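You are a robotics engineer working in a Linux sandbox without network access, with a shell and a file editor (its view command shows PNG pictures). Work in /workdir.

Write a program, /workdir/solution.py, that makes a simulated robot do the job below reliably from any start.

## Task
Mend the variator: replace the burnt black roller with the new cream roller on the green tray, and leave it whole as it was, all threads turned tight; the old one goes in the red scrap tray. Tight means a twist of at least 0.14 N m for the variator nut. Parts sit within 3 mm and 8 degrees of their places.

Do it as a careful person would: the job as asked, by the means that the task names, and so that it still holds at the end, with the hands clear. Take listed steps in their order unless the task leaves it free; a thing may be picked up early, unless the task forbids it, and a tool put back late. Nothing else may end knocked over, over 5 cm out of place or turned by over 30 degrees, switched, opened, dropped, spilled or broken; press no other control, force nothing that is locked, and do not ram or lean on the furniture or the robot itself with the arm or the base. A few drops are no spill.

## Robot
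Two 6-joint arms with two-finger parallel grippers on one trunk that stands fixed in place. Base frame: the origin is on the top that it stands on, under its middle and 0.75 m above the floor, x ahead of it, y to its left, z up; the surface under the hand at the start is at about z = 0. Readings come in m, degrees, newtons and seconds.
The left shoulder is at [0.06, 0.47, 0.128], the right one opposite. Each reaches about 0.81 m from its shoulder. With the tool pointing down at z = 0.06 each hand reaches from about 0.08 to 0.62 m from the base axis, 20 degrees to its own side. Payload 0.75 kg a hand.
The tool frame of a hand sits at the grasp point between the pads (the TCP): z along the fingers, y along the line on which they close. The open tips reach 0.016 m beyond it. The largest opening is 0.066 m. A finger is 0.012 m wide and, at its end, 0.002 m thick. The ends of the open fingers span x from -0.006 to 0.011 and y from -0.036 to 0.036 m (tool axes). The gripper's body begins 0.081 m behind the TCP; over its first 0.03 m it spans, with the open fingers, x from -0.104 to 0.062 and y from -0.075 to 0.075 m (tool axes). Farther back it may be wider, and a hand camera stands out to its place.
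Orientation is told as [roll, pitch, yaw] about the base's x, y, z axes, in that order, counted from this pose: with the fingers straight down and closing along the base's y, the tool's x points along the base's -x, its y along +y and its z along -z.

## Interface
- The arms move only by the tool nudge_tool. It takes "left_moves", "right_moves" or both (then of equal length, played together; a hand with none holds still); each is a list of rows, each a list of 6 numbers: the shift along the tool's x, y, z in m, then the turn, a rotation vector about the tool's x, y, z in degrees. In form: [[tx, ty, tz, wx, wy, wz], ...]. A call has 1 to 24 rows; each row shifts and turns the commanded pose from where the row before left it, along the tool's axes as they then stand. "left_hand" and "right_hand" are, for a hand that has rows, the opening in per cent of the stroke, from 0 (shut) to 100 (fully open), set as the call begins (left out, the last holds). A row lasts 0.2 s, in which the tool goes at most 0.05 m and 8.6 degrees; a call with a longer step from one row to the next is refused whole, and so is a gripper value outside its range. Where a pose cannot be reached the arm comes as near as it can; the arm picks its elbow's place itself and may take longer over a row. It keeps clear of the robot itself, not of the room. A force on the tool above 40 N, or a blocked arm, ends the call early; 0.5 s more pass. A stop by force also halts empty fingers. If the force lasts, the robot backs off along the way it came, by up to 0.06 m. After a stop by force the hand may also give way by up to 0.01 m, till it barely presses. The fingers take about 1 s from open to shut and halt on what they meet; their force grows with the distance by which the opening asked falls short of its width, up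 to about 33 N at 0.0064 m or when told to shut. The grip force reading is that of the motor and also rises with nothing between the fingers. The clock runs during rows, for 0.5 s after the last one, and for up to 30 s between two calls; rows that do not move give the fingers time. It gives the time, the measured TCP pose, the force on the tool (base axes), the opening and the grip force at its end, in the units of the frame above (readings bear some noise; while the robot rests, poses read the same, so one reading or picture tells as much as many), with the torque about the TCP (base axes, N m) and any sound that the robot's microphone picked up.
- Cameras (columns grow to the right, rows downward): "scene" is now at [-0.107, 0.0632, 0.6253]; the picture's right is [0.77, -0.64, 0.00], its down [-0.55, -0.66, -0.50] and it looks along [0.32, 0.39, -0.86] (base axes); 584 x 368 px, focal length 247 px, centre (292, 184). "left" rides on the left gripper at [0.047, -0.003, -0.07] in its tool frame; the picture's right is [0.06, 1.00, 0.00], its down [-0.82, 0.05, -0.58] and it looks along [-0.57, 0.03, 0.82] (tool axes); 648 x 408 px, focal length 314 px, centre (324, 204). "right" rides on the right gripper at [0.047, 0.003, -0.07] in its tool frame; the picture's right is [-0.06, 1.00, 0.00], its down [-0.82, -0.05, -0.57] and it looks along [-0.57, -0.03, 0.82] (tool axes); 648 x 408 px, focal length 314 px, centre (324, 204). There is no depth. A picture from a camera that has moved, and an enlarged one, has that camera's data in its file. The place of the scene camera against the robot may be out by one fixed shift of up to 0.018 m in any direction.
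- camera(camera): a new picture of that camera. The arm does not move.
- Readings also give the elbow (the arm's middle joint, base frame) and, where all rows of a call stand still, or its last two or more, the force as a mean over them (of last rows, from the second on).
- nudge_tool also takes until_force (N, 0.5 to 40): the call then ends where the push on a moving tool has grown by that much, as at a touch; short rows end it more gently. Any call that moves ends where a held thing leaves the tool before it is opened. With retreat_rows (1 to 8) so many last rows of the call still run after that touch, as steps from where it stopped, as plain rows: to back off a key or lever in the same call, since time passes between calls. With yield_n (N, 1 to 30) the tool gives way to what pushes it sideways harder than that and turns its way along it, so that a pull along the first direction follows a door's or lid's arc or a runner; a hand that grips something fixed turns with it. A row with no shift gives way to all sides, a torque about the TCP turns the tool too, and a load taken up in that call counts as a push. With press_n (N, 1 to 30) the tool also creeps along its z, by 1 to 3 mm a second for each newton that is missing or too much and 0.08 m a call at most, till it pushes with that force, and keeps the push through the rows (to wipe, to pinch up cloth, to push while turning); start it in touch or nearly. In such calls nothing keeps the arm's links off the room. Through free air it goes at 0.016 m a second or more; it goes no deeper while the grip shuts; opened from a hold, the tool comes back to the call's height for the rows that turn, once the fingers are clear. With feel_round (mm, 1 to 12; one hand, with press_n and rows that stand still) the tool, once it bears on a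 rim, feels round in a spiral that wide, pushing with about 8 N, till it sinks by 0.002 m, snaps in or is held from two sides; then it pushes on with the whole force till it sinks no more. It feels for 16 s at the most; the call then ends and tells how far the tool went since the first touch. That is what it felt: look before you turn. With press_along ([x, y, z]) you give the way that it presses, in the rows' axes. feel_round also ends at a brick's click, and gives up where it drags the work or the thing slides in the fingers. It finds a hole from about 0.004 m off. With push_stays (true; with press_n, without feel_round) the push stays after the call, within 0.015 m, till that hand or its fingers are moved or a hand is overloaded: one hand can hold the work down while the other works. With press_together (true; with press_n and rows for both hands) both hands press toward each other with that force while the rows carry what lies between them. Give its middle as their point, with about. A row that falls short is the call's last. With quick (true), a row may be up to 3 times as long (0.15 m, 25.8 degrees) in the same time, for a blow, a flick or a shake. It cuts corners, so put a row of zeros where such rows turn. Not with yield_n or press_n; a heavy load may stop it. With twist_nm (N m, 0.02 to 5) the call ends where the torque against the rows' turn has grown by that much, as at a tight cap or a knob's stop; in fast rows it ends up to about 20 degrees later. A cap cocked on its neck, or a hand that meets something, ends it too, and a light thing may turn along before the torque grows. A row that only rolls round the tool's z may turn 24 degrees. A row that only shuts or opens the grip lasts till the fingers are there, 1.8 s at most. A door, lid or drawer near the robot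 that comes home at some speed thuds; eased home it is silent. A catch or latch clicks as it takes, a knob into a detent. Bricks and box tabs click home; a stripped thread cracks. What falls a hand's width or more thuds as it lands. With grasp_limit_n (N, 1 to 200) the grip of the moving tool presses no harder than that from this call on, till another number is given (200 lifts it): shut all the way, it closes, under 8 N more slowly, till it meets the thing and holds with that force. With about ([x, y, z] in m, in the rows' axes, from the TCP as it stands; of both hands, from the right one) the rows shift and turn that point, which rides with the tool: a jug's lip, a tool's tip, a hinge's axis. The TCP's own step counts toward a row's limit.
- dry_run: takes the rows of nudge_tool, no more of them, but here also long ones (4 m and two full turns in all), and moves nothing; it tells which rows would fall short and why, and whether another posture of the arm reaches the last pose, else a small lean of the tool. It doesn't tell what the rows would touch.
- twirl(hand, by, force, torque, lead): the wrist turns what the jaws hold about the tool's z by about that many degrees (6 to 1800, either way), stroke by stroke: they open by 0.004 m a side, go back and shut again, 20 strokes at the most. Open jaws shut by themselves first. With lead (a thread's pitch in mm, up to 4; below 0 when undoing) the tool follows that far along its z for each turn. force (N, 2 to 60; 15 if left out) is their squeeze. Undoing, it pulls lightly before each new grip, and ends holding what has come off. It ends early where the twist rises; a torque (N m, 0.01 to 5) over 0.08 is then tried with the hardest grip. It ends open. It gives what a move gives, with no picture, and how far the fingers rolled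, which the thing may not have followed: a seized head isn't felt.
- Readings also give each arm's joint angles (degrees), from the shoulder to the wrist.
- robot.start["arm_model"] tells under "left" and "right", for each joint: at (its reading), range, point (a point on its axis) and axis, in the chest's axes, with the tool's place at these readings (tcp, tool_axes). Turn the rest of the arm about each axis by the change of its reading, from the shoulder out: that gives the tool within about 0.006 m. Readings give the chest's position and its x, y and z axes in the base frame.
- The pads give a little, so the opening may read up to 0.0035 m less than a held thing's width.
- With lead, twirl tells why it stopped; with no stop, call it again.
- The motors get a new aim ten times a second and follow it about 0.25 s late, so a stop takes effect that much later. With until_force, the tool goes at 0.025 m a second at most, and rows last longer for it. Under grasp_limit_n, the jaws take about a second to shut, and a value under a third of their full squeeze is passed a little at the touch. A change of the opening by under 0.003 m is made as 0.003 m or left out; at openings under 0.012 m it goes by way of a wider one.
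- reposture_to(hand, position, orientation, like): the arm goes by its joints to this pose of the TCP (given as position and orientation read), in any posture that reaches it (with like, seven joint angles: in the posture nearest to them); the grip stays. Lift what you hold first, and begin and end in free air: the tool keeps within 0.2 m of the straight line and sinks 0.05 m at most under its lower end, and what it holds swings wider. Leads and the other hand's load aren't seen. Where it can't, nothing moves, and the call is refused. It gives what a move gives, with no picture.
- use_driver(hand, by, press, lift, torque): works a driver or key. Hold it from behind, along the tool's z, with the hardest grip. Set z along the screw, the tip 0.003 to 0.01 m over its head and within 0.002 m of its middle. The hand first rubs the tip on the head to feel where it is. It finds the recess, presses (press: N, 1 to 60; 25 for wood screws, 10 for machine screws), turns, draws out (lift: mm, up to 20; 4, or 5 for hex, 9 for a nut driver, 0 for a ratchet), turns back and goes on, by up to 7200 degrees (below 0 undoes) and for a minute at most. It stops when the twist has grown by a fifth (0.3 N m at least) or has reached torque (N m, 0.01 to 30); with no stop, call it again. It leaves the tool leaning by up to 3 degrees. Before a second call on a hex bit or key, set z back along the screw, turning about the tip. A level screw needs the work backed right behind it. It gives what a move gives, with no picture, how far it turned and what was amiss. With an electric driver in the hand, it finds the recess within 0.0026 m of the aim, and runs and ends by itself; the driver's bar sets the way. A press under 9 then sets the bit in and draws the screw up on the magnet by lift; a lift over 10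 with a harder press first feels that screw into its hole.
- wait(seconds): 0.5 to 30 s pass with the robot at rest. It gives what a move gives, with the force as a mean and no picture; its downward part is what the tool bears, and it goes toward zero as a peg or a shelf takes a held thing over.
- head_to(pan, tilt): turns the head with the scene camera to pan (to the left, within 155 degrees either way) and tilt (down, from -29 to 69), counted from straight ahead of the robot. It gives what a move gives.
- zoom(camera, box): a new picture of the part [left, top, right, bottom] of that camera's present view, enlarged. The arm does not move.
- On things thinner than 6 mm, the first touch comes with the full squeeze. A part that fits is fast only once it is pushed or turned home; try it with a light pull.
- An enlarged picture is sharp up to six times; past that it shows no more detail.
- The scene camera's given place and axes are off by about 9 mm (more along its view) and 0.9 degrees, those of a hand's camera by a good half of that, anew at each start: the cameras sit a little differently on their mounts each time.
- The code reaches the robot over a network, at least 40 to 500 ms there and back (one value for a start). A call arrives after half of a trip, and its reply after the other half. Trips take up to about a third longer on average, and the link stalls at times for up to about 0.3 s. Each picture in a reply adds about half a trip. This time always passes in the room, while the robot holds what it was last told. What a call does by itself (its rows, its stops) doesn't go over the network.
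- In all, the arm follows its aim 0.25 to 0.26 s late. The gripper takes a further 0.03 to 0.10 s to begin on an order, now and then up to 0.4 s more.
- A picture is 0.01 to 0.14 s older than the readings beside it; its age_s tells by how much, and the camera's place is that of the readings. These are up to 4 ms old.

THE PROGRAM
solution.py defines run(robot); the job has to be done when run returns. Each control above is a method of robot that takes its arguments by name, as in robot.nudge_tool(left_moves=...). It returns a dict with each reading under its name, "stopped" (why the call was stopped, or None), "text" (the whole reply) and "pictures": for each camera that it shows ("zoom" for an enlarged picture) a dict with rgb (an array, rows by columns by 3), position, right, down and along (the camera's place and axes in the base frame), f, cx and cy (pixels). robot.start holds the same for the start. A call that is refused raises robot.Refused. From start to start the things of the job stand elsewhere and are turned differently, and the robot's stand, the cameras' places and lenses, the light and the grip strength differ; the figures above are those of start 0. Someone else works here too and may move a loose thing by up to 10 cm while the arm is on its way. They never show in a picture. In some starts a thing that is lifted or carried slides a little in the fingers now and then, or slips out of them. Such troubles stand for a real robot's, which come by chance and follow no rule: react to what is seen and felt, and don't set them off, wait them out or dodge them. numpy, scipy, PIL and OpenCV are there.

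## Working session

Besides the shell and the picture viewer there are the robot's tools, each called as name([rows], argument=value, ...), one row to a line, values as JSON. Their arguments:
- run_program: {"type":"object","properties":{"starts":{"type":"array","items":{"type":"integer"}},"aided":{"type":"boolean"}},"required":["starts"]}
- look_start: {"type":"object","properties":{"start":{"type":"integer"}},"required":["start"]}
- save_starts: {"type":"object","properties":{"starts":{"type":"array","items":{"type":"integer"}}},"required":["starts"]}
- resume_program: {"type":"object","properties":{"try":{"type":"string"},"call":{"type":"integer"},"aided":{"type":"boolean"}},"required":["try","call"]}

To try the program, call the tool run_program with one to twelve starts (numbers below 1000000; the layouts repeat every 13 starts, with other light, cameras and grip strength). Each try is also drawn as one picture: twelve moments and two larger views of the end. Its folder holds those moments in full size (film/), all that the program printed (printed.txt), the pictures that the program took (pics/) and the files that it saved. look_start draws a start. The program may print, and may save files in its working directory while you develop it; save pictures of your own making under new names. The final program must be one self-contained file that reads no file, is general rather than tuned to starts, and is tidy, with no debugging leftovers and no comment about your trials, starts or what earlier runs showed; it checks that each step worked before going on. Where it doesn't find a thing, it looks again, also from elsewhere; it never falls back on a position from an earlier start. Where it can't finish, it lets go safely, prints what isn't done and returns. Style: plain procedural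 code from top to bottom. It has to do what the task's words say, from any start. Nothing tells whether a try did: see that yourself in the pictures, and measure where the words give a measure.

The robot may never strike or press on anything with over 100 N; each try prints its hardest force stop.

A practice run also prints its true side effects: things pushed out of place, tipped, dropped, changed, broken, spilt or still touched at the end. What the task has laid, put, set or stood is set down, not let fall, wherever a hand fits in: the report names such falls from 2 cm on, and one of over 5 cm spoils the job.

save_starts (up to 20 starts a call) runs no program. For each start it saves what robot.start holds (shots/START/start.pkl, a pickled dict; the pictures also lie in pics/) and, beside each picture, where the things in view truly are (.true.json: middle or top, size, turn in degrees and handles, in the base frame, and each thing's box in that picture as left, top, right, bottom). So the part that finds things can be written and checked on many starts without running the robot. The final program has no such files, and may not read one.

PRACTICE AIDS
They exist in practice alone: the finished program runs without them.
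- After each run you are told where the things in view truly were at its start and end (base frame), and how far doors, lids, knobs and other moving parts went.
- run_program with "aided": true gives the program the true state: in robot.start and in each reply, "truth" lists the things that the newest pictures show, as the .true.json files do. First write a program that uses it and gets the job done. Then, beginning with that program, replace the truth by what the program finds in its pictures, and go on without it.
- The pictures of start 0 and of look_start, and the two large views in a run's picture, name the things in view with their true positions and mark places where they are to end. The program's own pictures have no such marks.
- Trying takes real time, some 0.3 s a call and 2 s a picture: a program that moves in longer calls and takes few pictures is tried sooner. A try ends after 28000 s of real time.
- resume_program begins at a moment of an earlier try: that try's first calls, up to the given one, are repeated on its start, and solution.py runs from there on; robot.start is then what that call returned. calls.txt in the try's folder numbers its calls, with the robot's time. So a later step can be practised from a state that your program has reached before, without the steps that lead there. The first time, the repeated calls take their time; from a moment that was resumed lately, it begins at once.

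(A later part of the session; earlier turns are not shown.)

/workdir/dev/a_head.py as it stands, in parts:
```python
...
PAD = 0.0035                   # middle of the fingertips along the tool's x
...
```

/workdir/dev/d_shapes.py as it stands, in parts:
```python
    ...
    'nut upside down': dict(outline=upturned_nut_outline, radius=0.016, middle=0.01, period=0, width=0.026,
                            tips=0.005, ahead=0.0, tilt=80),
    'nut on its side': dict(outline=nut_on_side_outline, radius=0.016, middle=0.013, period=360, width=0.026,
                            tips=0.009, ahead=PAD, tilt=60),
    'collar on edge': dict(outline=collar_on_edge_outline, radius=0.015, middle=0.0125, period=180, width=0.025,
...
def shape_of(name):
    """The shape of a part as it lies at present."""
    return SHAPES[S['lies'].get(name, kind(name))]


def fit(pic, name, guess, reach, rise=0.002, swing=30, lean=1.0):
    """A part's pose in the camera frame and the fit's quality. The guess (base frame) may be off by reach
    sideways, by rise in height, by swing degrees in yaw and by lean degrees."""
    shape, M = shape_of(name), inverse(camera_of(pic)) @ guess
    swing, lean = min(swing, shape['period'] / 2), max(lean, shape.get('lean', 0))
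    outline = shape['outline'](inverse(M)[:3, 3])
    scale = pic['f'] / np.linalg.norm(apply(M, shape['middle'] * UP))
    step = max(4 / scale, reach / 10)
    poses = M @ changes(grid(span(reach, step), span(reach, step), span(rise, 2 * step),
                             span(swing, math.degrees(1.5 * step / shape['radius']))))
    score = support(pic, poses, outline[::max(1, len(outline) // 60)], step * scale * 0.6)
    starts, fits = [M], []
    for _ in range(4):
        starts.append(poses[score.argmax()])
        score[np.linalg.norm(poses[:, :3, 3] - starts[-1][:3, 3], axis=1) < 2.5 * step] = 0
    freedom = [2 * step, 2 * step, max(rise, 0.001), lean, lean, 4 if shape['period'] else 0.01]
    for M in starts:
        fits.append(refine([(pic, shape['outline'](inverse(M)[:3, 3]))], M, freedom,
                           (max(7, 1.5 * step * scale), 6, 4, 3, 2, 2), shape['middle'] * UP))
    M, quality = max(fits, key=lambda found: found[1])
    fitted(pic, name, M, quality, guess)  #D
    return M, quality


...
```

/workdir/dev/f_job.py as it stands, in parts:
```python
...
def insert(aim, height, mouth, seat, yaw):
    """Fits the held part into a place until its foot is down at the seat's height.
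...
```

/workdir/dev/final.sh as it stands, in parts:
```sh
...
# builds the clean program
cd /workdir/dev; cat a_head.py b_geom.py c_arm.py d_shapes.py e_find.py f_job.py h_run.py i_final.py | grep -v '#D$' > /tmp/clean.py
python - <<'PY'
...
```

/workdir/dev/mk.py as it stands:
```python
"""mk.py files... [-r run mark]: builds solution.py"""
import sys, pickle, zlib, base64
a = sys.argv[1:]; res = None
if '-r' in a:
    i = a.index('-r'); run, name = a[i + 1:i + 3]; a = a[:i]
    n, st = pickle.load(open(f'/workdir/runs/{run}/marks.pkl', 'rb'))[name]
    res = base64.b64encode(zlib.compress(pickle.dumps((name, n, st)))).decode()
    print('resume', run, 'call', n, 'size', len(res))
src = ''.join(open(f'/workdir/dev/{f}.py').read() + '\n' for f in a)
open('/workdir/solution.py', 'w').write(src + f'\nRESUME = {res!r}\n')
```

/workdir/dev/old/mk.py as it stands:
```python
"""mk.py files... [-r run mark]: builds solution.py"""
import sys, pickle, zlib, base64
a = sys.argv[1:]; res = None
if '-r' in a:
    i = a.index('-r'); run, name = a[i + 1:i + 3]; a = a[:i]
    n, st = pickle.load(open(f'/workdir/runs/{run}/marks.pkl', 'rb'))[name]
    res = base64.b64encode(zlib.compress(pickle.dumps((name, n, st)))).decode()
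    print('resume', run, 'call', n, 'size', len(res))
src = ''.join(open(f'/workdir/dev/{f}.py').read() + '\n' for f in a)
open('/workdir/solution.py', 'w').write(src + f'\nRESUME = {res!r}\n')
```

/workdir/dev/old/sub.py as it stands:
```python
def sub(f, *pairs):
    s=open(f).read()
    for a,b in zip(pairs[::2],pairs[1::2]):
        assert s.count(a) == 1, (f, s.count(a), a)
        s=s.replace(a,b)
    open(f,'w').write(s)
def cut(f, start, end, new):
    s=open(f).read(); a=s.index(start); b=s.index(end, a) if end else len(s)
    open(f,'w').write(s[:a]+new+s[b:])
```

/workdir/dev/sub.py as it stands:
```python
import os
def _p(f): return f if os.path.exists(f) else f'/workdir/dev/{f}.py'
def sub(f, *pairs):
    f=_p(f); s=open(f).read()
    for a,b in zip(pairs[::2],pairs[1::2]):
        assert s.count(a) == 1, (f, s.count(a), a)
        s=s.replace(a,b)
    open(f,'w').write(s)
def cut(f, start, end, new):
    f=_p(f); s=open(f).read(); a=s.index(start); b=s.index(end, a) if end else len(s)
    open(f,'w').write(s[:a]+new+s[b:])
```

```bash
cd /workdir; python - <<'E'
import sys; sys.path.insert(0,'dev')
from sub import *
sub('f_job','''    for _ in range(4):
        if 'tilt' not in shape_of(name):''','''    for _ in range(6):
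        if 'tilt' not in shape_of(name):''')
sub('d_shapes',"tips=0.005, ahead=0.0, tilt=80),","tips=0.005, ahead=0.0, tilt=80, sure=0.5),","tips=0.009, ahead=PAD, tilt=60),","tips=0.009, ahead=PAD, tilt=60, sure=0.5),")
E
grep -v "PIC\|CANDID\|q 0.[0-3]" runs/039_start57/log.txt | sed -n '/FOUND nut nut upside down \[187/,/FOUND nut nut upside down \[58/p' | cut -c1-250 | grep -v "^  #1[4-6].*lean 49"; python dev/mk.py a_head b_geom c_arm d_shapes e_find f_job h_run dbg z_dev x10
```

```text
FOUND nut nut upside down [187.6, 316.1, 55.1] yaw 0 margin 0.13
   TRUTH pulley [224.0, 309.0, 45.0] -53.0 0; cream roller [223.0, 99.0, 14.0] -163.0 90; ramp plate [224.0, 309.0, 57.0] -53.0 0; spacer collar [224.0, 309.0, 69.0] -53.0 0; nut [193.0, 319.0, 59.0] -84.0 180;
  #123 t=183.6 at [186.1, 316.0, 125.1] slack [1.5, 0.1, -0.1] yaw -20.3/0.3 lean 0.2 F [0.1, -0.2, 2.0] Tz -0.01 w 0.0376 0.0
  FIT nut [187.7, 316.1, 54.4] off [0.2, -0.0, -0.8] yaw 0.0 lean 0.8 q 0.62
  #125 t=185.3 at [186.5, 317.2, 92.7] slack [1.4, -1.1, 0.7] yaw -20.3/-0.0 lean 0.1 F [-0.1, -0.9, 1.9] Tz 0.0 w 0.0315 0.1
  FIT nut [190.1, 315.7, 51.1] off [2.2, -0.4, -3.3] yaw 0.0 lean 0.3 q 0.65
  #127 t=187.0 at [188.9, 315.8, 82.6] slack [1.3, -0.8, 0.4] yaw -20.3/-0.0 lean 0.1 F [0.6, -0.1, 2.7] Tz 0.0 w 0.0315 0.1
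  #128 t=188.1 at [190.1, 316.1, 78.1] slack [0.8, -1.2, -0.3] yaw -20.3/-0.0 lean 0.1 F [0.6, -0.5, 3.3] Tz -0.01 w 0.0315 0.1
  #129 t=189.0 at [190.6, 315.7, 75.3] slack [0.3, -1.1, -0.5] yaw -20.3/-0.0 lean 0.1 F [0.0, -1.3, 2.7] Tz -0.03 w 0.0315 0.1
  #130 t=189.9 at [190.8, 315.4, 73.3] slack [-0.3, -0.8, -0.5] yaw -20.3/0.1 lean 0.1 F [0.7, 0.3, 1.5] Tz 0.0 w 0.0315 0.1
  #131 t=190.8 at [189.7, 316.2, 71.5] slack [0.3, -1.5, 0.0] yaw -20.3/0.1 lean 0.1 F [0.1, 0.2, 2.0] Tz -0.04 w 0.0315 0.1
  #132 t=192.8 at [189.3, 316.1, 71.2] slack [0.7, -1.4, 0.3] yaw -20.3/0.3 lean 0.2 F [0.7, 0.9, 4.6] Tz 0.01 w 0.0255 32.8
   TRUTH pulley [224.0, 309.0, 45.0] -53.0 0; cream roller [223.0, 99.0, 14.0] -163.0 90; ramp plate [224.0, 309.0, 57.0] -53.0 0; spacer collar [224.0, 309.0, 69.0] -53.0 0; nut [193.0, 319.0, 59.0] -83.0 180;
  #133 t=194.8 at [186.1, 318.1, 99.3] slack [3.9, -3.4, 6.2] yaw -20.3/0.0 lean 1.5 F [-0.1, 0.6, -3.3] Tz 0.02 w 0.0255 33.1
  FIT nut [187.3, 318.6, 79.4] off [0.7, 0.8, 0.2] yaw -0.2 lean 1.3 q 0.61
IN HAND nut [-0.9, -0.2, 20.1] -> [-1.3, 0.2, 20.1] lean 0.7
   TRUTH pulley [224.0, 309.0, 45.0] -53.0 0; cream roller [223.0, 99.0, 14.0] -163.0 90; ramp plate [224.0, 309.0, 57.0] -53.0 0; spacer collar [224.0, 309.0, 69.0] -53.0 0; nut [190.0, 322.0, 87.0] -83.0 179;
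  #135 t=198.6 at [40.7, 198.5, 63.4] slack [-0.7, -8.5, 3.6] yaw 0.0/-0.1 lean 1.0 F [-0.3, 2.7, -1.0] Tz -0.04 w 0.0255 33.0
  #136 t=200.7 at [41.2, 195.4, 63.3] slack [-1.2, -5.4, 3.7] yaw 0.0/-0.6 lean 49.7 F [2.4, 2.8, 0.1] Tz 0.0 w 0.0251 33.5
  #137 t=202.0 at [40.1, 192.1, 52.9] slack [-0.1, -2.1, -0.3] yaw 0.0/0.1 lean 49.8 F [-0.6, -0.6, 1.2] Tz 0.09 w 0.0251 33.6
  #138 t=203.1 at [40.0, 191.0, 46.0] slack [-0.1, -2.4, 0.2] yaw 0.0/-0.2 lean 49.9 F [0.4, 0.1, 1.7] Tz 0.1 w 0.0251 32.7
  #139 t=204.0 at [39.2, 190.4, 43.1] slack [0.7, -2.4, 0.1] yaw 0.0/-0.0 lean 49.8 F [-0.4, 0.3, 1.5] Tz 0.07 w 0.0251 32.8
  #158 t=221.1 at [40.6, 189.0, 14.5] slack [0.4, -1.0, -0.6] yaw 0.0/-0.1 lean 50.0 F [0.3, 0.4, 3.6] Tz 0.09 w 0.0251 32.5
  #159 t=222.0 at [40.9, 188.6, 14.3] slack [0.1, -0.6, -1.9] yaw 0.0/-0.1 lean 50.1 F [-1.3, 3.2, 9.8] Tz 0.04 w 0.0251 32.9
   TRUTH pulley [224.0, 309.0, 45.0] -53.0 0; cream roller [223.0, 99.0, 14.0] -163.0 90; ramp plate [224.0, 309.0, 57.0] -53.0 0; spacer collar [224.0, 309.0, 69.0] -53.0 0; nut [55.0, 183.0, 12.0] -72.0 130;
  #160 t=224.5 at [41.1, 188.4, 14.3] slack [-0.1, -0.4, -1.9] yaw 0.0/-0.1 lean 50.1 F [0.0, 0.0, -0.2] Tz 0.01 w 0.0372 0.1
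  #161 t=227.2 at [43.3, 192.7, 54.6] slack [-2.3, -4.7, 5.7] yaw 0.0/-1.9 lean 50.7 F [0.4, -0.3, -3.4] Tz -0.09 w 0.0372 0.0
  #162 t=229.3 at [41.6, 190.1, 57.2] slack [-0.6, -2.1, 3.1] yaw 0.0/-0.3 lean 1.3 F [-1.3, -3.9, -1.5] Tz -0.01 w 0.0372 0.0
  #163 t=230.6 at [40.2, 194.0, 127.0] slack [0.8, -6.0, 8.0] yaw 0.0/-0.1 lean 1.9 F [-0.7, -0.7, -1.8] Tz -0.03 w 0.0372 0.0
  #164 t=232.9 at [41.5, 192.0, 129.2] slack [-0.5, -4.0, 5.8] yaw -153.8/0.5 lean 1.4 F [0.2, 0.9, -0.7] Tz 0.02 w 0.0372 0.2
  #165 t=234.4 at [57.4, 191.5, 172.6] slack [-0.3, -2.6, 7.4] yaw -180.6/0.0 lean 1.8 F [0.1, 0.3, -1.6] Tz 0.04 w 0.0661 0.1
  FIT nut [57.9, 181.9, -1.3] off [0.5, 0.4, -1.3] yaw -0.0 lean 2.6 q 0.64
MATCH nut nut upside down [57.9, 181.4, -1.3] yaw -0 margin 0.09
  #176 t=243.3 at [58.8, 183.5, 145.0] slack [-0.9, -2.1, -0.0] yaw -180.4/-0.3 lean 0.4 F [-0.3, -0.8, 1.3] Tz 0.01 w 0.0661 0.0
  FIT nut [59.0, 181.9, -0.4] off [1.1, 0.5, 0.9] yaw -0.0 lean 2.8 q 0.62
FOUND nut nut upside down [58.8, 181.5, -0.4] yaw -0 margin 0.07
```

run_program(starts=[63,64,65,66,67,68,69,70,71,72], aided=true)

```text
start 63: the program ran to its end; ended at 738 s after 582 calls; force stops 0; side effects: none; picture: runs/041_start63/film.png
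truly, at the start (base frame, m): variator pulley on its stand middle [0.202, 0.303, 0.045], turned -103.0 degrees; cream roller middle [0.23, 0.087, 0.014], turned -168.0 degrees; ramp plate middle [0.202, 0.303, 0.057], turned -103.0 degrees; variator nut middle [0.202, 0.303, 0.08], turned -103.0 degrees; scrap top [0.353, 0.156, 0.004], turned -97.0 degrees; clutch pressure plate middle [0.49, -0.328, 0.017], turned -80.0 degrees; cardboard scrap middle [0.53, -0.541, 0.001], turned -90.0 degrees; blue flat screwdriver middle [0.545, -0.361, 0.009], turned 93.0 degrees; worn brake shoe middle [0.475, -0.31, 0.013], turned 38.0 degrees; emery stick middle [0.394, -0.27, 0.003], turned 8.0 degrees; gear lever middle [0.629, -0.365, 0.026], turned -88.0 degrees; primary gear middle [0.666, -0.446, 0.059], turned -12.0 degrees; green wire middle [0.461, 0.581, 0.078]; starter motor middle [0.661, -0.363, 0.036], turned -117.0 degrees; clutch plate middle [0.618, -0.29, 0.039], turned -72.0 degrees; float bowl middle [0.425, -0.187, 0.018], turned -120.0 degrees
truly, at the end (base frame, m): variator pulley on its stand middle [0.202, 0.303, 0.045], turned -103.0 degrees; ramp plate middle [0.203, 0.303, 0.057], turned -103.0 degrees; variator nut middle [0.202, 0.303, 0.08], turned 134.0 degrees; burnt black roller middle [0.347, 0.158, 0.012], turned 97.0 degrees; scrap top [0.353, 0.156, 0.004], turned -97.0 degrees; clutch pressure plate middle [0.49, -0.328, 0.017], turned -80.0 degrees; cardboard scrap middle [0.53, -0.541, 0.001], turned -90.0 degrees; blue flat screwdriver middle [0.545, -0.361, 0.009], turned 93.0 degrees; worn brake shoe middle [0.475, -0.31, 0.013], turned 38.0 degrees; emery stick middle [0.394, -0.27, 0.003], turned 8.0 degrees; gear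 lever middle [0.629, -0.365, 0.026], turned -88.0 degrees; primary gear middle [0.666, -0.446, 0.059], turned -12.0 degrees; green wire middle [0.461, 0.581, 0.078]; starter motor middle [0.661, -0.363, 0.036], turned -117.0 degrees; clutch plate middle [0.618, -0.29, 0.039], turned -72.0 degrees; float bowl middle [0.425, -0.187, 0.018], turned -120.0 degrees
truly, parts that move: choke lever turns from 0 (shut) to 45 (open) degrees: -0 at the start, -0 to -0 on the way, -0 at the end
Could not take off the collar yet: the collar slipped out of the fingers
Could not take off the ramp plate yet: the plate slipped out of the fingers
Could not put the burnt roller in the scrap tray yet: the old roller slipped out of the fingers
Could not put the burnt roller in the scrap tray yet: the old roller is not where it was
Could not put on the ramp plate yet: the plate is not where it was
DONE

start 64: the program ran to its end; ended at 1361 s after 1338 calls; force stops 0; side effects: none; picture: runs/041_start64/film.png
truly, at the start (base frame, m): variator pulley on its stand middle [0.208, 0.314, 0.045], turned -40.0 degrees; cream roller middle [0.219, 0.117, 0.014], turned -151.0 degrees; ramp plate middle [0.208, 0.314, 0.057], turned -40.0 degrees; variator nut middle [0.208, 0.314, 0.08], turned -40.0 degrees; scrap top [0.357, 0.148, 0.004], turned -80.0 degrees; clutch pressure plate middle [0.49, -0.328, 0.017], turned -80.0 degrees; cardboard scrap middle [0.53, -0.541, 0.001], turned -90.0 degrees; blue flat screwdriver middle [0.545, -0.361, 0.009], turned 93.0 degrees; worn brake shoe middle [0.475, -0.31, 0.013], turned 38.0 degrees; emery stick middle [0.394, -0.27, 0.003], turned 8.0 degrees; gear lever middle [0.629, -0.365, 0.026], turned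 -88.0 degrees; primary gear middle [0.666, -0.446, 0.059], turned -12.0 degrees; starter motor middle [0.661, -0.363, 0.036], turned -117.0 degrees; clutch plate middle [0.618, -0.29, 0.039], turned -72.0 degrees; steel brake shoe middle [0.517, 0.22, 0.051], turned 45.0 degrees; float bowl middle [0.425, -0.187, 0.018], turned -120.0 degrees
truly, at the end (base frame, m): variator pulley on its stand middle [0.207, 0.314, 0.045], turned -40.0 degrees; cream roller middle [0.235, 0.291, 0.04], turned -40.0 degrees; cream roller middle [0.241, 0.326, 0.04], turned 20.0 degrees; cream roller middle [0.214, 0.349, 0.04], turned 80.0 degrees; cream roller middle [0.18, 0.337, 0.04], turned 140.0 degrees; cream roller middle [0.174, 0.302, 0.04], turned -160.0 degrees; cream roller middle [0.016, 0.054, 0.01], turned -118.0 degrees; ramp plate middle [0.267, 0.429, 0.007], turned -3.0 degrees; spacer collar middle [0.129, 0.217, 0.005], turned -68.0 degrees; variator nut middle [0.283, 0.215, 0.007], turned 37.0 degrees; burnt black roller middle [0.349, 0.147, 0.014], turned -2.0 degrees; scrap top [0.357, 0.148, 0.004], turned -80.0 degrees; clutch pressure plate middle [0.49, -0.328, 0.017], turned -80.0 degrees; cardboard scrap middle [0.53, -0.541, 0.001], turned -90.0 degrees; blue flat screwdriver middle [0.545, -0.361, 0.009], turned 93.0 degrees; worn brake shoe middle [0.475, -0.31, 0.013], turned 38.0 degrees
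truly, parts that move: idle screw turns from 0 (shut) to 1440 (open) degrees: -0 at the start, -0 to -0 on the way, -0 at the end; choke lever turns from 0 (shut) to 45 (open) degrees: -0 at the start, -0 to -0 on the way, -0 at the end; air screw turns from 0 (shut) to 1440 (open) degrees: -0 at the start, -0 to -0 on the way, -0 at the end; fuel tap lever turns from 0 (shut) to 90 (open) degrees: 0 at the start, 0 to 0 on the way, 0 at the end
Could not fit the new roller yet: the new roller slipped out of the fingers
Could not fit the new roller yet: the arm was stopped on its way
Could not fit the new roller yet: the arm was stopped on its way
Could not fit the new roller yet: the fingers did not close on the new roller
Could not fit the new roller yet: the new roller is nowhere to be seen
Could not fit the new roller yet: the new roller is nowhere to be seen
Could not fit the new roller yet: the new roller is nowhere to be seen
GAVE UP

start 65: the program ran to its end; ended at 665 s after 574 calls; force stops 0; side effects: none; picture: runs/041_start65/film.png
truly, at the start (base frame, m): variator pulley on its stand middle [0.315, 0.287, 0.045], turned -69.0 degrees; cream roller middle [0.209, 0.096, 0.014], turned -172.0 degrees; ramp plate middle [0.315, 0.287, 0.057], turned -69.0 degrees; spacer collar middle [0.315, 0.287, 0.069], turned -69.0 degrees; variator nut middle [0.315, 0.287, 0.08], turned -69.0 degrees; scrap top [0.326, 0.139, 0.004], turned -93.0 degrees; clutch pressure plate middle [0.49, -0.328, 0.017], turned -80.0 degrees; cardboard scrap middle [0.53, -0.541, 0.001], turned -90.0 degrees; blue flat screwdriver middle [0.545, -0.361, 0.009], turned 93.0 degrees; worn brake shoe middle [0.475, -0.31, 0.013], turned 38.0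 degrees; emery stick middle [0.394, -0.27, 0.003], turned 8.0 degrees; green wire middle [0.461, 0.581, 0.078]; gear lever middle [0.629, -0.365, 0.026], turned -88.0 degrees; primary gear middle [0.666, -0.446, 0.059], turned -12.0 degrees; starter motor middle [0.661, -0.363, 0.036], turned -117.0 degrees; clutch plate middle [0.618, -0.29, 0.039], turned -72.0 degrees
truly, at the end (base frame, m): variator pulley on its stand middle [0.315, 0.287, 0.045], turned -69.0 degrees; cream roller middle [0.35, 0.281, 0.04], turned -10.0 degrees; cream roller middle [0.292, 0.259, 0.04], turned 45.0 degrees; ramp plate middle [0.315, 0.287, 0.057], turned -69.0 degrees; spacer collar middle [0.314, 0.287, 0.069], turned -39.0 degrees; variator nut middle [0.315, 0.287, 0.08], turned 159.0 degrees; burnt black roller middle [0.32, 0.139, 0.012], turned 89.0 degrees; scrap top [0.326, 0.139, 0.004], turned -93.0 degrees; clutch pressure plate middle [0.49, -0.328, 0.017], turned -80.0 degrees; cardboard scrap middle [0.53, -0.541, 0.001], turned -90.0 degrees; blue flat screwdriver middle [0.545, -0.361, 0.009], turned 93.0 degrees; worn brake shoe middle [0.475, -0.31, 0.013], turned 38.0 degrees; emery stick middle [0.394, -0.27, 0.003], turned 8.0 degrees; green wire middle [0.461, 0.581, 0.078]; gear lever middle [0.629, -0.365, 0.026], turned -88.0 degrees; primary gear middle [0.666, -0.446, 0.059], turned -12.0 degrees
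truly, parts that move: choke lever turns from 0 (shut) to 45 (open) degrees: -0 at the start, -0 to -0 on the way, -0 at the end; idle screw turns from 0 (shut) to 1440 (open) degrees: -0 at the start, -0 to -0 on the way, -0 at the end; fuel tap lever turns from 0 (shut) to 90 (open) degrees: 0 at the start, 0 to 0 on the way, 0 at the end
Could not put the burnt roller in the scrap tray yet: the old roller slipped out of the fingers
Could not put the burnt roller in the scrap tray yet: the old roller is not where it was
Could not put on the collar yet: the collar slipped out of the fingers
Could not put on the collar yet: the collar slipped out of the fingers
DONE

start 66: the program ran to its end; ended at 2690 s after 1611 calls; force stops 0; side effects: none; picture: runs/041_start66/film.png
truly, at the start (base frame, m): variator pulley on its stand middle [0.305, 0.31, 0.045], turned -86.0 degrees; cream roller middle [0.207, 0.102, 0.014], turned 156.0 degrees; ramp plate middle [0.305, 0.31, 0.057], turned -86.0 degrees; spacer collar middle [0.305, 0.31, 0.069], turned -86.0 degrees; variator nut middle [0.305, 0.31, 0.08], turned -86.0 degrees; scrap top [0.359, 0.154, 0.004], turned -173.0 degrees; clutch pressure plate middle [0.49, -0.328, 0.017], turned -80.0 degrees; cardboard scrap middle [0.53, -0.541, 0.001], turned -90.0 degrees; blue flat screwdriver middle [0.545, -0.361, 0.009], turned 93.0 degrees; worn brake shoe middle [0.475, -0.31, 0.013], turned 38.0 degrees; emery stick middle [0.394, -0.27, 0.003], turned 8.0 degrees; gear lever middle [0.629, -0.365, 0.026], turned -88.0 degrees; primary gear middle [0.666, -0.446, 0.059], turned -12.0 degrees; green wire middle [0.461, 0.581, 0.078]; starter motor middle [0.661, -0.363, 0.036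], turned -117.0 degrees; clutch plate middle [0.618, -0.29, 0.039], turned -72.0 degrees
truly, at the end (base frame, m): variator pulley on its stand middle [0.305, 0.31, 0.045], turned -86.0 degrees; cream roller middle [0.307, 0.275, 0.04], turned -86.0 degrees; cream roller middle [0.337, 0.295, 0.04], turned -26.0 degrees; cream roller middle [0.302, 0.346, 0.04], turned 94.0 degrees; cream roller middle [0.273, 0.326, 0.04], turned 154.0 degrees; cream roller middle [0.207, 0.102, 0.014], turned 156.0 degrees; ramp plate middle [0.277, 0.446, 0.007], turned -68.0 degrees; spacer collar middle [0.248, 0.195, 0.005], turned -108.0 degrees; variator nut middle [0.206, 0.301, 0.007], turned 16.0 degrees; burnt black roller middle [0.344, 0.179, 0.014], turned 22.0 degrees; scrap top [0.359, 0.154, 0.004], turned -173.0 degrees; clutch pressure plate middle [0.49, -0.328, 0.017], turned -80.0 degrees; cardboard scrap middle [0.53, -0.541, 0.001], turned -90.0 degrees; blue flat screwdriver middle [0.545, -0.361, 0.009], turned 93.0 degrees; worn brake shoe middle [0.475, -0.31, 0.013], turned 38.0 degrees; emery stick middle [0.394, -0.27, 0.003], turned 8.0 degrees
truly, parts that move: choke lever turns from 0 (shut) to 45 (open) degrees: -0 at the start, -0 to -0 on the way, -0 at the end
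Could not take off the nut yet: the nut slipped out of the fingers
Could not take off the ramp plate yet: the plate slipped out of the fingers
Could not take off the ramp plate yet: the plate slipped out of the fingers
Could not take off the ramp plate yet: the plate slipped out of the fingers
Could not put the burnt roller in the scrap tray yet: the old roller slipped out of the fingers
Could not put the burnt roller in the scrap tray yet: the old roller is nowhere to be seen
Could not put the burnt roller in the scrap tray yet: the old roller is nowhere to be seen
Could not put the burnt roller in the scrap tray yet: the old roller is nowhere to be seen
Could not put the burnt roller in the scrap tray yet: the old roller is nowhere to be seen
Could not put the burnt roller in the scrap tray yet: the old roller is nowhere to be seen
Could not put the burnt roller in the scrap tray yet: the old roller is nowhere to be seen
GAVE UP

start 67: the program ran to its end; ended at 878 s after 787 calls; force stops 0; side effects: none; picture: runs/041_start67/film.png
truly, at the start (base frame, m): variator pulley on its stand middle [0.29, 0.28, 0.045], turned -89.0 degrees; cream roller middle [0.208, 0.126, 0.014], turned -155.0 degrees; ramp plate middle [0.29, 0.28, 0.057], turned -89.0 degrees; spacer collar middle [0.29, 0.28, 0.069], turned -89.0 degrees; variator nut middle [0.29, 0.28, 0.08], turned -89.0 degrees; scrap top [0.351, 0.14, 0.004], turned 97.0 degrees; clutch pressure plate middle [0.49, -0.328, 0.017], turned -80.0 degrees; cardboard scrap middle [0.53, -0.541, 0.001], turned -90.0 degrees; blue flat screwdriver middle [0.545, -0.361, 0.009], turned 93.0 degrees; worn brake shoe middle [0.475, -0.31, 0.013], turned 38.0 degrees; emery stick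 middle [0.394, -0.27, 0.003], turned 8.0 degrees; gear lever middle [0.629, -0.365, 0.026], turned -88.0 degrees; primary gear middle [0.666, -0.446, 0.059], turned -12.0 degrees; starter motor middle [0.661, -0.363, 0.036], turned -117.0 degrees; clutch plate middle [0.618, -0.29, 0.039], turned -72.0 degrees; float bowl middle [0.425, -0.187, 0.018], turned -120.0 degrees
truly, at the end (base frame, m): variator pulley on its stand middle [0.289, 0.281, 0.045], turned -90.0 degrees; cream roller middle [0.32, 0.298, 0.04], turned 29.0 degrees; ramp plate middle [0.289, 0.281, 0.057], turned -90.0 degrees; spacer collar middle [0.289, 0.281, 0.069], turned -40.0 degrees; variator nut middle [0.289, 0.281, 0.08], turned 152.0 degrees; burnt black roller middle [0.347, 0.138, 0.014], turned 0.0 degrees; scrap top [0.351, 0.14, 0.004], turned 97.0 degrees; clutch pressure plate middle [0.49, -0.328, 0.017], turned -80.0 degrees; cardboard scrap middle [0.53, -0.541, 0.001], turned -90.0 degrees; blue flat screwdriver middle [0.545, -0.361, 0.009], turned 93.0 degrees; worn brake shoe middle [0.475, -0.31, 0.013], turned 38.0 degrees; emery stick middle [0.394, -0.27, 0.003], turned 8.0 degrees; gear lever middle [0.629, -0.365, 0.026], turned -88.0 degrees; primary gear middle [0.666, -0.446, 0.059], turned -12.0 degrees; starter motor middle [0.661, -0.363, 0.036], turned -117.0 degrees; clutch plate middle [0.618, -0.29, 0.039], turned -72.0 degrees
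truly, parts that move: choke lever turns from 0 (shut) to 45 (open) degrees: -0 at the start, -0 to -0 on the way, -0 at the end; fuel tap lever turns from 0 (shut) to 90 (open) degrees: 0 at the start, 0 to 0 on the way, 0 at the end
Could not take off the collar yet: the collar slipped out of the fingers
Could not put the burnt roller in the scrap tray yet: the old roller slipped out of the fingers
Could not fit the new roller yet: the new roller slipped out of the fingers
Could not fit the new roller yet: the new roller slipped out of the fingers
Could not fit the new roller yet: the new roller slipped out of the fingers
Could not fit the new roller yet: the new roller slipped out of the fingers
Could not put on the ramp plate yet: the plate slipped out of the fingers
DONE

start 68: the program ran to its end; ended at 1424 s after 1225 calls; force stops 0; side effects: none; picture: runs/041_start68/film.png
truly, at the start (base frame, m): variator pulley on its stand middle [0.159, 0.274, 0.045], turned -101.0 degrees; cream roller middle [0.204, 0.113, 0.014], turned -159.0 degrees; ramp plate middle [0.159, 0.274, 0.057], turned -101.0 degrees; variator nut middle [0.159, 0.274, 0.08], turned -101.0 degrees; scrap top [0.337, 0.14, 0.004], turned -101.0 degrees; clutch pressure plate middle [0.49, -0.328, 0.017], turned -80.0 degrees; cardboard scrap middle [0.53, -0.541, 0.001], turned -90.0 degrees; blue flat screwdriver middle [0.545, -0.361, 0.009], turned 93.0 degrees; worn brake shoe middle [0.475, -0.31, 0.013], turned 38.0 degrees; emery stick middle [0.394, -0.27, 0.003], turned 8.0 degrees; gear lever middle [0.629, -0.365, 0.026], turned -88.0 degrees; primary gear middle [0.666, -0.446, 0.059], turned -12.0 degrees; starter motor middle [0.661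, -0.363, 0.036], turned -117.0 degrees; green wire middle [0.461, 0.581, 0.078]; clutch plate middle [0.618, -0.29, 0.039], turned -72.0 degrees; float bowl middle [0.425, -0.187, 0.018], turned -120.0 degrees
truly, at the end (base frame, m): variator pulley on its stand middle [0.159, 0.274, 0.045], turned -101.0 degrees; cream roller middle [0.152, 0.239, 0.04], turned -101.0 degrees; cream roller middle [0.186, 0.251, 0.04], turned -41.0 degrees; cream roller middle [0.193, 0.286, 0.04], turned 19.0 degrees; cream roller middle [0.166, 0.309, 0.04], turned 78.0 degrees; cream roller middle [0.133, 0.298, 0.04], turned 139.0 degrees; cream roller middle [0.124, 0.263, 0.04], turned 30.0 degrees; ramp plate middle [0.241, 0.386, 0.007], turned -15.0 degrees; spacer collar middle [0.28, 0.245, 0.005], turned -84.0 degrees; variator nut middle [0.043, 0.201, 0.007], turned 8.0 degrees; burnt black roller middle [0.333, 0.138, 0.014], turned 3.0 degrees; scrap top [0.337, 0.14, 0.004], turned -101.0 degrees; clutch pressure plate middle [0.49, -0.328, 0.017], turned -80.0 degrees; cardboard scrap middle [0.53, -0.541, 0.001], turned -90.0 degrees; blue flat screwdriver middle [0.545, -0.361, 0.009], turned 93.0 degrees; worn brake shoe middle [0.475, -0.31, 0.013], turned 38.0 degrees
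truly, parts that move: choke lever turns from 0 (shut) to 45 (open) degrees: -0 at the start, -0 to -0 on the way, -0 at the end; fuel tap lever turns from 0 (shut) to 90 (open) degrees: 0 at the start, 0 to 0 on the way, 0 at the end
Could not take off the nut yet: the nut slipped out of the fingers
Could not fit the new roller yet: the new roller slipped out of the fingers
Could not fit the new roller yet: the new roller slipped out of the fingers
Could not fit the new roller yet: the new roller slipped out of the fingers
Could not put on the ramp plate yet: the plate slipped out of the fingers
Could not put on the ramp plate yet: the plate is nowhere to be seen
Could not put on the ramp plate yet: the plate is not made out between the fingers
Could not put on the ramp plate yet: the plate is not where it was
Could not put on the ramp plate yet: the plate slipped out of the fingers
Could not put on the ramp plate yet: the plate is not where it was
Could not put on the ramp plate yet: the plate is not where it was
GAVE UP

start 69: the program ran to its end; ended at 750 s after 570 calls; force stops 0; side effects: none; picture: runs/041_start69/film.png
truly, at the start (base frame, m): variator pulley on its stand middle [0.253, 0.335, 0.045], turned -36.0 degrees; cream roller middle [0.213, 0.112, 0.014], turned 148.0 degrees; ramp plate middle [0.253, 0.335, 0.057], turned -36.0 degrees; variator nut middle [0.253, 0.335, 0.08], turned -36.0 degrees; scrap top [0.352, 0.177, 0.004], turned -77.0 degrees; clutch pressure plate middle [0.49, -0.328, 0.017], turned -80.0 degrees; cardboard scrap middle [0.53, -0.541, 0.001], turned -90.0 degrees; blue flat screwdriver middle [0.545, -0.361, 0.009], turned 93.0 degrees; worn brake shoe middle [0.475, -0.31, 0.013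], turned 38.0 degrees; green wire middle [0.461, 0.581, 0.078]; emery stick middle [0.394, -0.27, 0.003], turned 8.0 degrees; gear lever middle [0.629, -0.365, 0.026], turned -88.0 degrees; primary gear middle [0.666, -0.446, 0.059], turned -12.0 degrees; starter motor middle [0.661, -0.363, 0.036], turned -117.0 degrees; float bowl middle [0.425, -0.187, 0.018], turned -120.0 degrees; finned cylinder middle [0.688, -0.445, 0.022], turned 105.0 degrees
truly, at the end (base frame, m): variator pulley on its stand middle [0.253, 0.335, 0.045], turned -36.0 degrees; cream roller middle [0.282, 0.314, 0.04], turned -36.0 degrees; cream roller middle [0.285, 0.35, 0.04], turned 24.0 degrees; ramp plate middle [0.253, 0.335, 0.057], turned -37.0 degrees; variator nut middle [0.253, 0.335, 0.08], turned -146.0 degrees; burnt black roller middle [0.343, 0.179, 0.014], turned 0.0 degrees; scrap top [0.352, 0.177, 0.004], turned -77.0 degrees; clutch pressure plate middle [0.49, -0.328, 0.017], turned -80.0 degrees; cardboard scrap middle [0.53, -0.541, 0.001], turned -90.0 degrees; blue flat screwdriver middle [0.545, -0.361, 0.009], turned 93.0 degrees; worn brake shoe middle [0.475, -0.31, 0.013], turned 38.0 degrees; green wire middle [0.461, 0.581, 0.078]; emery stick middle [0.394, -0.27, 0.003], turned 8.0 degrees; gear lever middle [0.629, -0.365, 0.026], turned -88.0 degrees; primary gear middle [0.666, -0.446, 0.059], turned -12.0 degrees; starter motor middle [0.661, -0.363, 0.036], turned -117.0 degrees
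truly, parts that move: choke lever turns from 0 (shut) to 45 (open) degrees: -0 at the start, -0 to -0 on the way, -0 at the end
Could not take off the collar yet: the collar slipped out of the fingers
Could not put the burnt roller in the scrap tray yet: the old roller slipped out of the fingers
Could not fit the new roller yet: the new roller slipped out of the fingers
DONE

start 70: the program ran to its end; ended at 827 s after 688 calls; force stops 0; side effects: none; picture: runs/041_start70/film.png
truly, at the start (base frame, m): variator pulley on its stand middle [0.224, 0.309, 0.045], turned -53.0 degrees; cream roller middle [0.223, 0.099, 0.014], turned -163.0 degrees; ramp plate middle [0.224, 0.309, 0.057], turned -53.0 degrees; variator nut middle [0.224, 0.309, 0.08], turned -53.0 degrees; scrap top [0.334, 0.145, 0.004], turned -89.0 degrees; clutch pressure plate middle [0.49, -0.328, 0.017], turned -80.0 degrees; cardboard scrap middle [0.53, -0.541, 0.001], turned -90.0 degrees; blue flat screwdriver middle [0.545, -0.361, 0.009], turned 93.0 degrees; worn brake shoe middle [0.475, -0.31, 0.013], turned 38.0 degrees; emery stick middle [0.394, -0.27, 0.003], turned 8.0 degrees; gear lever middle [0.629, -0.365, 0.026], turned -88.0 degrees; primary gear middle [0.666, -0.446, 0.059], turned -12.0 degrees; starter motor middle [0.661, -0.363, 0.036], turned -117.0 degrees; clutch plate middle [0.618, -0.29, 0.039], turned -72.0 degrees; float bowl middle [0.425, -0.187, 0.018], turned -120.0 degrees; finned cylinder middle [0.688, -0.445, 0.022], turned 105.0 degrees
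truly, at the end (base frame, m): variator pulley on its stand middle [0.224, 0.309, 0.045], turned -53.0 degrees; ramp plate middle [0.224, 0.309, 0.057], turned -53.0 degrees; variator nut middle [0.224, 0.309, 0.08], turned -155.0 degrees; burnt black roller middle [0.326, 0.147, 0.014], turned 0.0 degrees; scrap top [0.334, 0.145, 0.004], turned -89.0 degrees; clutch pressure plate middle [0.49, -0.328, 0.017], turned -80.0 degrees; cardboard scrap middle [0.53, -0.541, 0.001], turned -90.0 degrees; blue flat screwdriver middle [0.545, -0.361, 0.009], turned 93.0 degrees; worn brake shoe middle [0.475, -0.31, 0.013], turned 38.0 degrees; emery stick middle [0.394, -0.27, 0.003], turned 8.0 degrees; gear lever middle [0.629, -0.365, 0.026], turned -88.0 degrees; primary gear middle [0.666, -0.446, 0.059], turned -12.0 degrees; starter motor middle [0.661, -0.363, 0.036], turned -117.0 degrees; clutch plate middle [0.618, -0.29, 0.039], turned -72.0 degrees; float bowl middle [0.425, -0.187, 0.018], turned -120.0 degrees; finned cylinder middle [0.688, -0.445, 0.022], turned 105.0 degrees
truly, parts that move: choke lever turns from 0 (shut) to 45 (open) degrees: -0 at the start, -0 to -0 on the way, -0 at the end; air screw turns from 0 (shut) to 1440 (open) degrees: -0 at the start, -0 to -0 on the way, -0 at the end; fuel tap lever turns from 0 (shut) to 90 (open) degrees: 0 at the start, 0 to 0 on the way, 0 at the end
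Could not fit the new roller yet: the new roller slipped out of the fingers
Could not fit the new roller yet: the new roller is not where it was
Could not fit the new roller yet: the new roller slipped out of the fingers
Could not fit the new roller yet: the new roller slipped out of the fingers
DONE

start 71: the program ran to its end; ended at 1205 s after 777 calls; force stops 0; side effects: none; picture: runs/041_start71/film.png
truly, at the start (base frame, m): variator pulley on its stand middle [0.265, 0.294, 0.045], turned -80.0 degrees; cream roller middle [0.244, 0.13, 0.014], turned -178.0 degrees; ramp plate middle [0.265, 0.294, 0.057], turned -80.0 degrees; variator nut middle [0.265, 0.294, 0.08], turned -80.0 degrees; scrap top [0.358, 0.145, 0.004], turned -78.0 degrees; clutch pressure plate middle [0.49, -0.328, 0.017], turned -80.0 degrees; cardboard scrap middle [0.53, -0.541, 0.001], turned -90.0 degrees; blue flat screwdriver middle [0.545, -0.361, 0.009], turned 93.0 degrees; worn brake shoe middle [0.475, -0.31, 0.013], turned 38.0 degrees; emery stick middle [0.394, -0.27, 0.003], turned 8.0 degrees; gear lever middle [0.629, -0.365, 0.026], turned -88.0 degrees; primary gear middle [0.666, -0.446, 0.059], turned -12.0 degrees; green wire middle [0.461, 0.581, 0.078]; starter motor middle [0.661, -0.363, 0.036], turned -117.0 degrees; clutch plate middle [0.618, -0.29, 0.039], turned -72.0 degrees; float bowl middle [0.425, -0.187, 0.018], turned -120.0 degrees
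truly, at the end (base frame, m): variator pulley on its stand middle [0.265, 0.294, 0.045], turned -80.0 degrees; cream roller middle [0.298, 0.282, 0.04], turned -21.0 degrees; cream roller middle [0.292, 0.317, 0.04], turned 39.0 degrees; ramp plate middle [0.265, 0.295, 0.057], turned -80.0 degrees; variator nut middle [0.265, 0.294, 0.08], turned 150.0 degrees; burnt black roller middle [0.351, 0.142, 0.014], turned -171.0 degrees; scrap top [0.358, 0.145, 0.004], turned -78.0 degrees; clutch pressure plate middle [0.49, -0.328, 0.017], turned -80.0 degrees; cardboard scrap middle [0.53, -0.541, 0.001], turned -90.0 degrees; blue flat screwdriver middle [0.545, -0.361, 0.009], turned 93.0 degrees; worn brake shoe middle [0.475, -0.31, 0.013], turned 38.0 degrees; emery stick middle [0.394, -0.27, 0.003], turned 8.0 degrees; gear lever middle [0.629, -0.365, 0.026], turned -88.0 degrees; primary gear middle [0.666, -0.446, 0.059], turned -12.0 degrees; green wire middle [0.461, 0.581, 0.078]; starter motor middle [0.661, -0.363, 0.036], turned -117.0 degrees
truly, parts that move: idle screw turns from 0 (shut) to 1440 (open) degrees: -0 at the start, -0 to -0 on the way, -0 at the end
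Could not take off the collar yet: the collar slipped out of the fingers
Could not take off the collar yet: the collar slipped out of the fingers
Could not take off the collar yet: the collar slipped out of the fingers
Could not put the burnt roller in the scrap tray yet: the old roller slipped out of the fingers
Could not put the burnt roller in the scrap tray yet: the old roller slipped out of the fingers
Could not fit the new roller yet: the new roller slipped out of the fingers
Could not fit the new roller yet: the new roller slipped out of the fingers
Could not fit the new roller yet: the new roller slipped out of the fingers
DONE

start 72: the program ran to its end; ended at 936 s after 634 calls; force stops 0; side effects: none; picture: runs/041_start72/film.png
truly, at the start (base frame, m): variator pulley on its stand middle [0.3, 0.346, 0.045], turned -86.0 degrees; cream roller middle [0.225, 0.081, 0.014], turned -166.0 degrees; ramp plate middle [0.3, 0.346, 0.057], turned -86.0 degrees; variator nut middle [0.3, 0.346, 0.08], turned -86.0 degrees; scrap top [0.363, 0.151, 0.004], turned -88.0 degrees; clutch pressure plate middle [0.49, -0.328, 0.017], turned -80.0 degrees; cardboard scrap middle [0.53, -0.541, 0.001], turned -90.0 degrees; blue flat screwdriver middle [0.545, -0.361, 0.009], turned 93.0 degrees; green wire middle [0.461, 0.581, 0.078]; worn brake shoe middle [0.475, -0.31, 0.013], turned 38.0 degrees; emery stick middle [0.394, -0.27, 0.003], turned 8.0 degrees; gear lever middle [0.629, -0.365, 0.026], turned -88.0 degrees; primary gear middle [0.666, -0.446, 0.059], turned -12.0 degrees; starter motor middle [0.661, -0.363, 0.036], turned -117.0 degrees; clutch plate middle [0.618, -0.29, 0.039], turned -72.0 degrees; float bowl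 middle [0.425, -0.187, 0.018], turned -120.0 degrees
truly, at the end (base frame, m): variator pulley on its stand middle [0.3, 0.346, 0.045], turned -86.0 degrees; cream roller middle [0.303, 0.311, 0.04], turned -86.0 degrees; cream roller middle [0.332, 0.331, 0.04], turned -26.0 degrees; ramp plate middle [0.3, 0.346, 0.057], turned -85.0 degrees; variator nut middle [0.3, 0.346, 0.08], turned 164.0 degrees; burnt black roller middle [0.362, 0.155, 0.014], turned 1.0 degrees; scrap top [0.363, 0.151, 0.004], turned -88.0 degrees; clutch pressure plate middle [0.49, -0.328, 0.017], turned -80.0 degrees; cardboard scrap middle [0.53, -0.541, 0.001], turned -90.0 degrees; blue flat screwdriver middle [0.545, -0.361, 0.009], turned 93.0 degrees; green wire middle [0.461, 0.581, 0.078]; worn brake shoe middle [0.475, -0.31, 0.013], turned 38.0 degrees; emery stick middle [0.394, -0.27, 0.003], turned 8.0 degrees; gear lever middle [0.629, -0.365, 0.026], turned -88.0 degrees; primary gear middle [0.666, -0.446, 0.059], turned -12.0 degrees; starter motor middle [0.661, -0.363, 0.036], turned -117.0 degrees
truly, parts that move: choke lever turns from 0 (shut) to 45 (open) degrees: -0 at the start, -0 to -0 on the way, -0 at the end; idle screw turns from 0 (shut) to 1440 (open) degrees: -0 at the start, -0 to -0 on the way, -0 at the end
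Could not put the burnt roller in the scrap tray yet: something is in the way of the old roller
Could not put the burnt roller in the scrap tray yet: the old roller is not where it was
Could not put the burnt roller in the scrap tray yet: the old roller slipped out of the fingers
Could not put on the ramp plate yet: the plate slipped out of the fingers
Could not screw on the nut yet: the nut slipped out of the fingers
DONE
```

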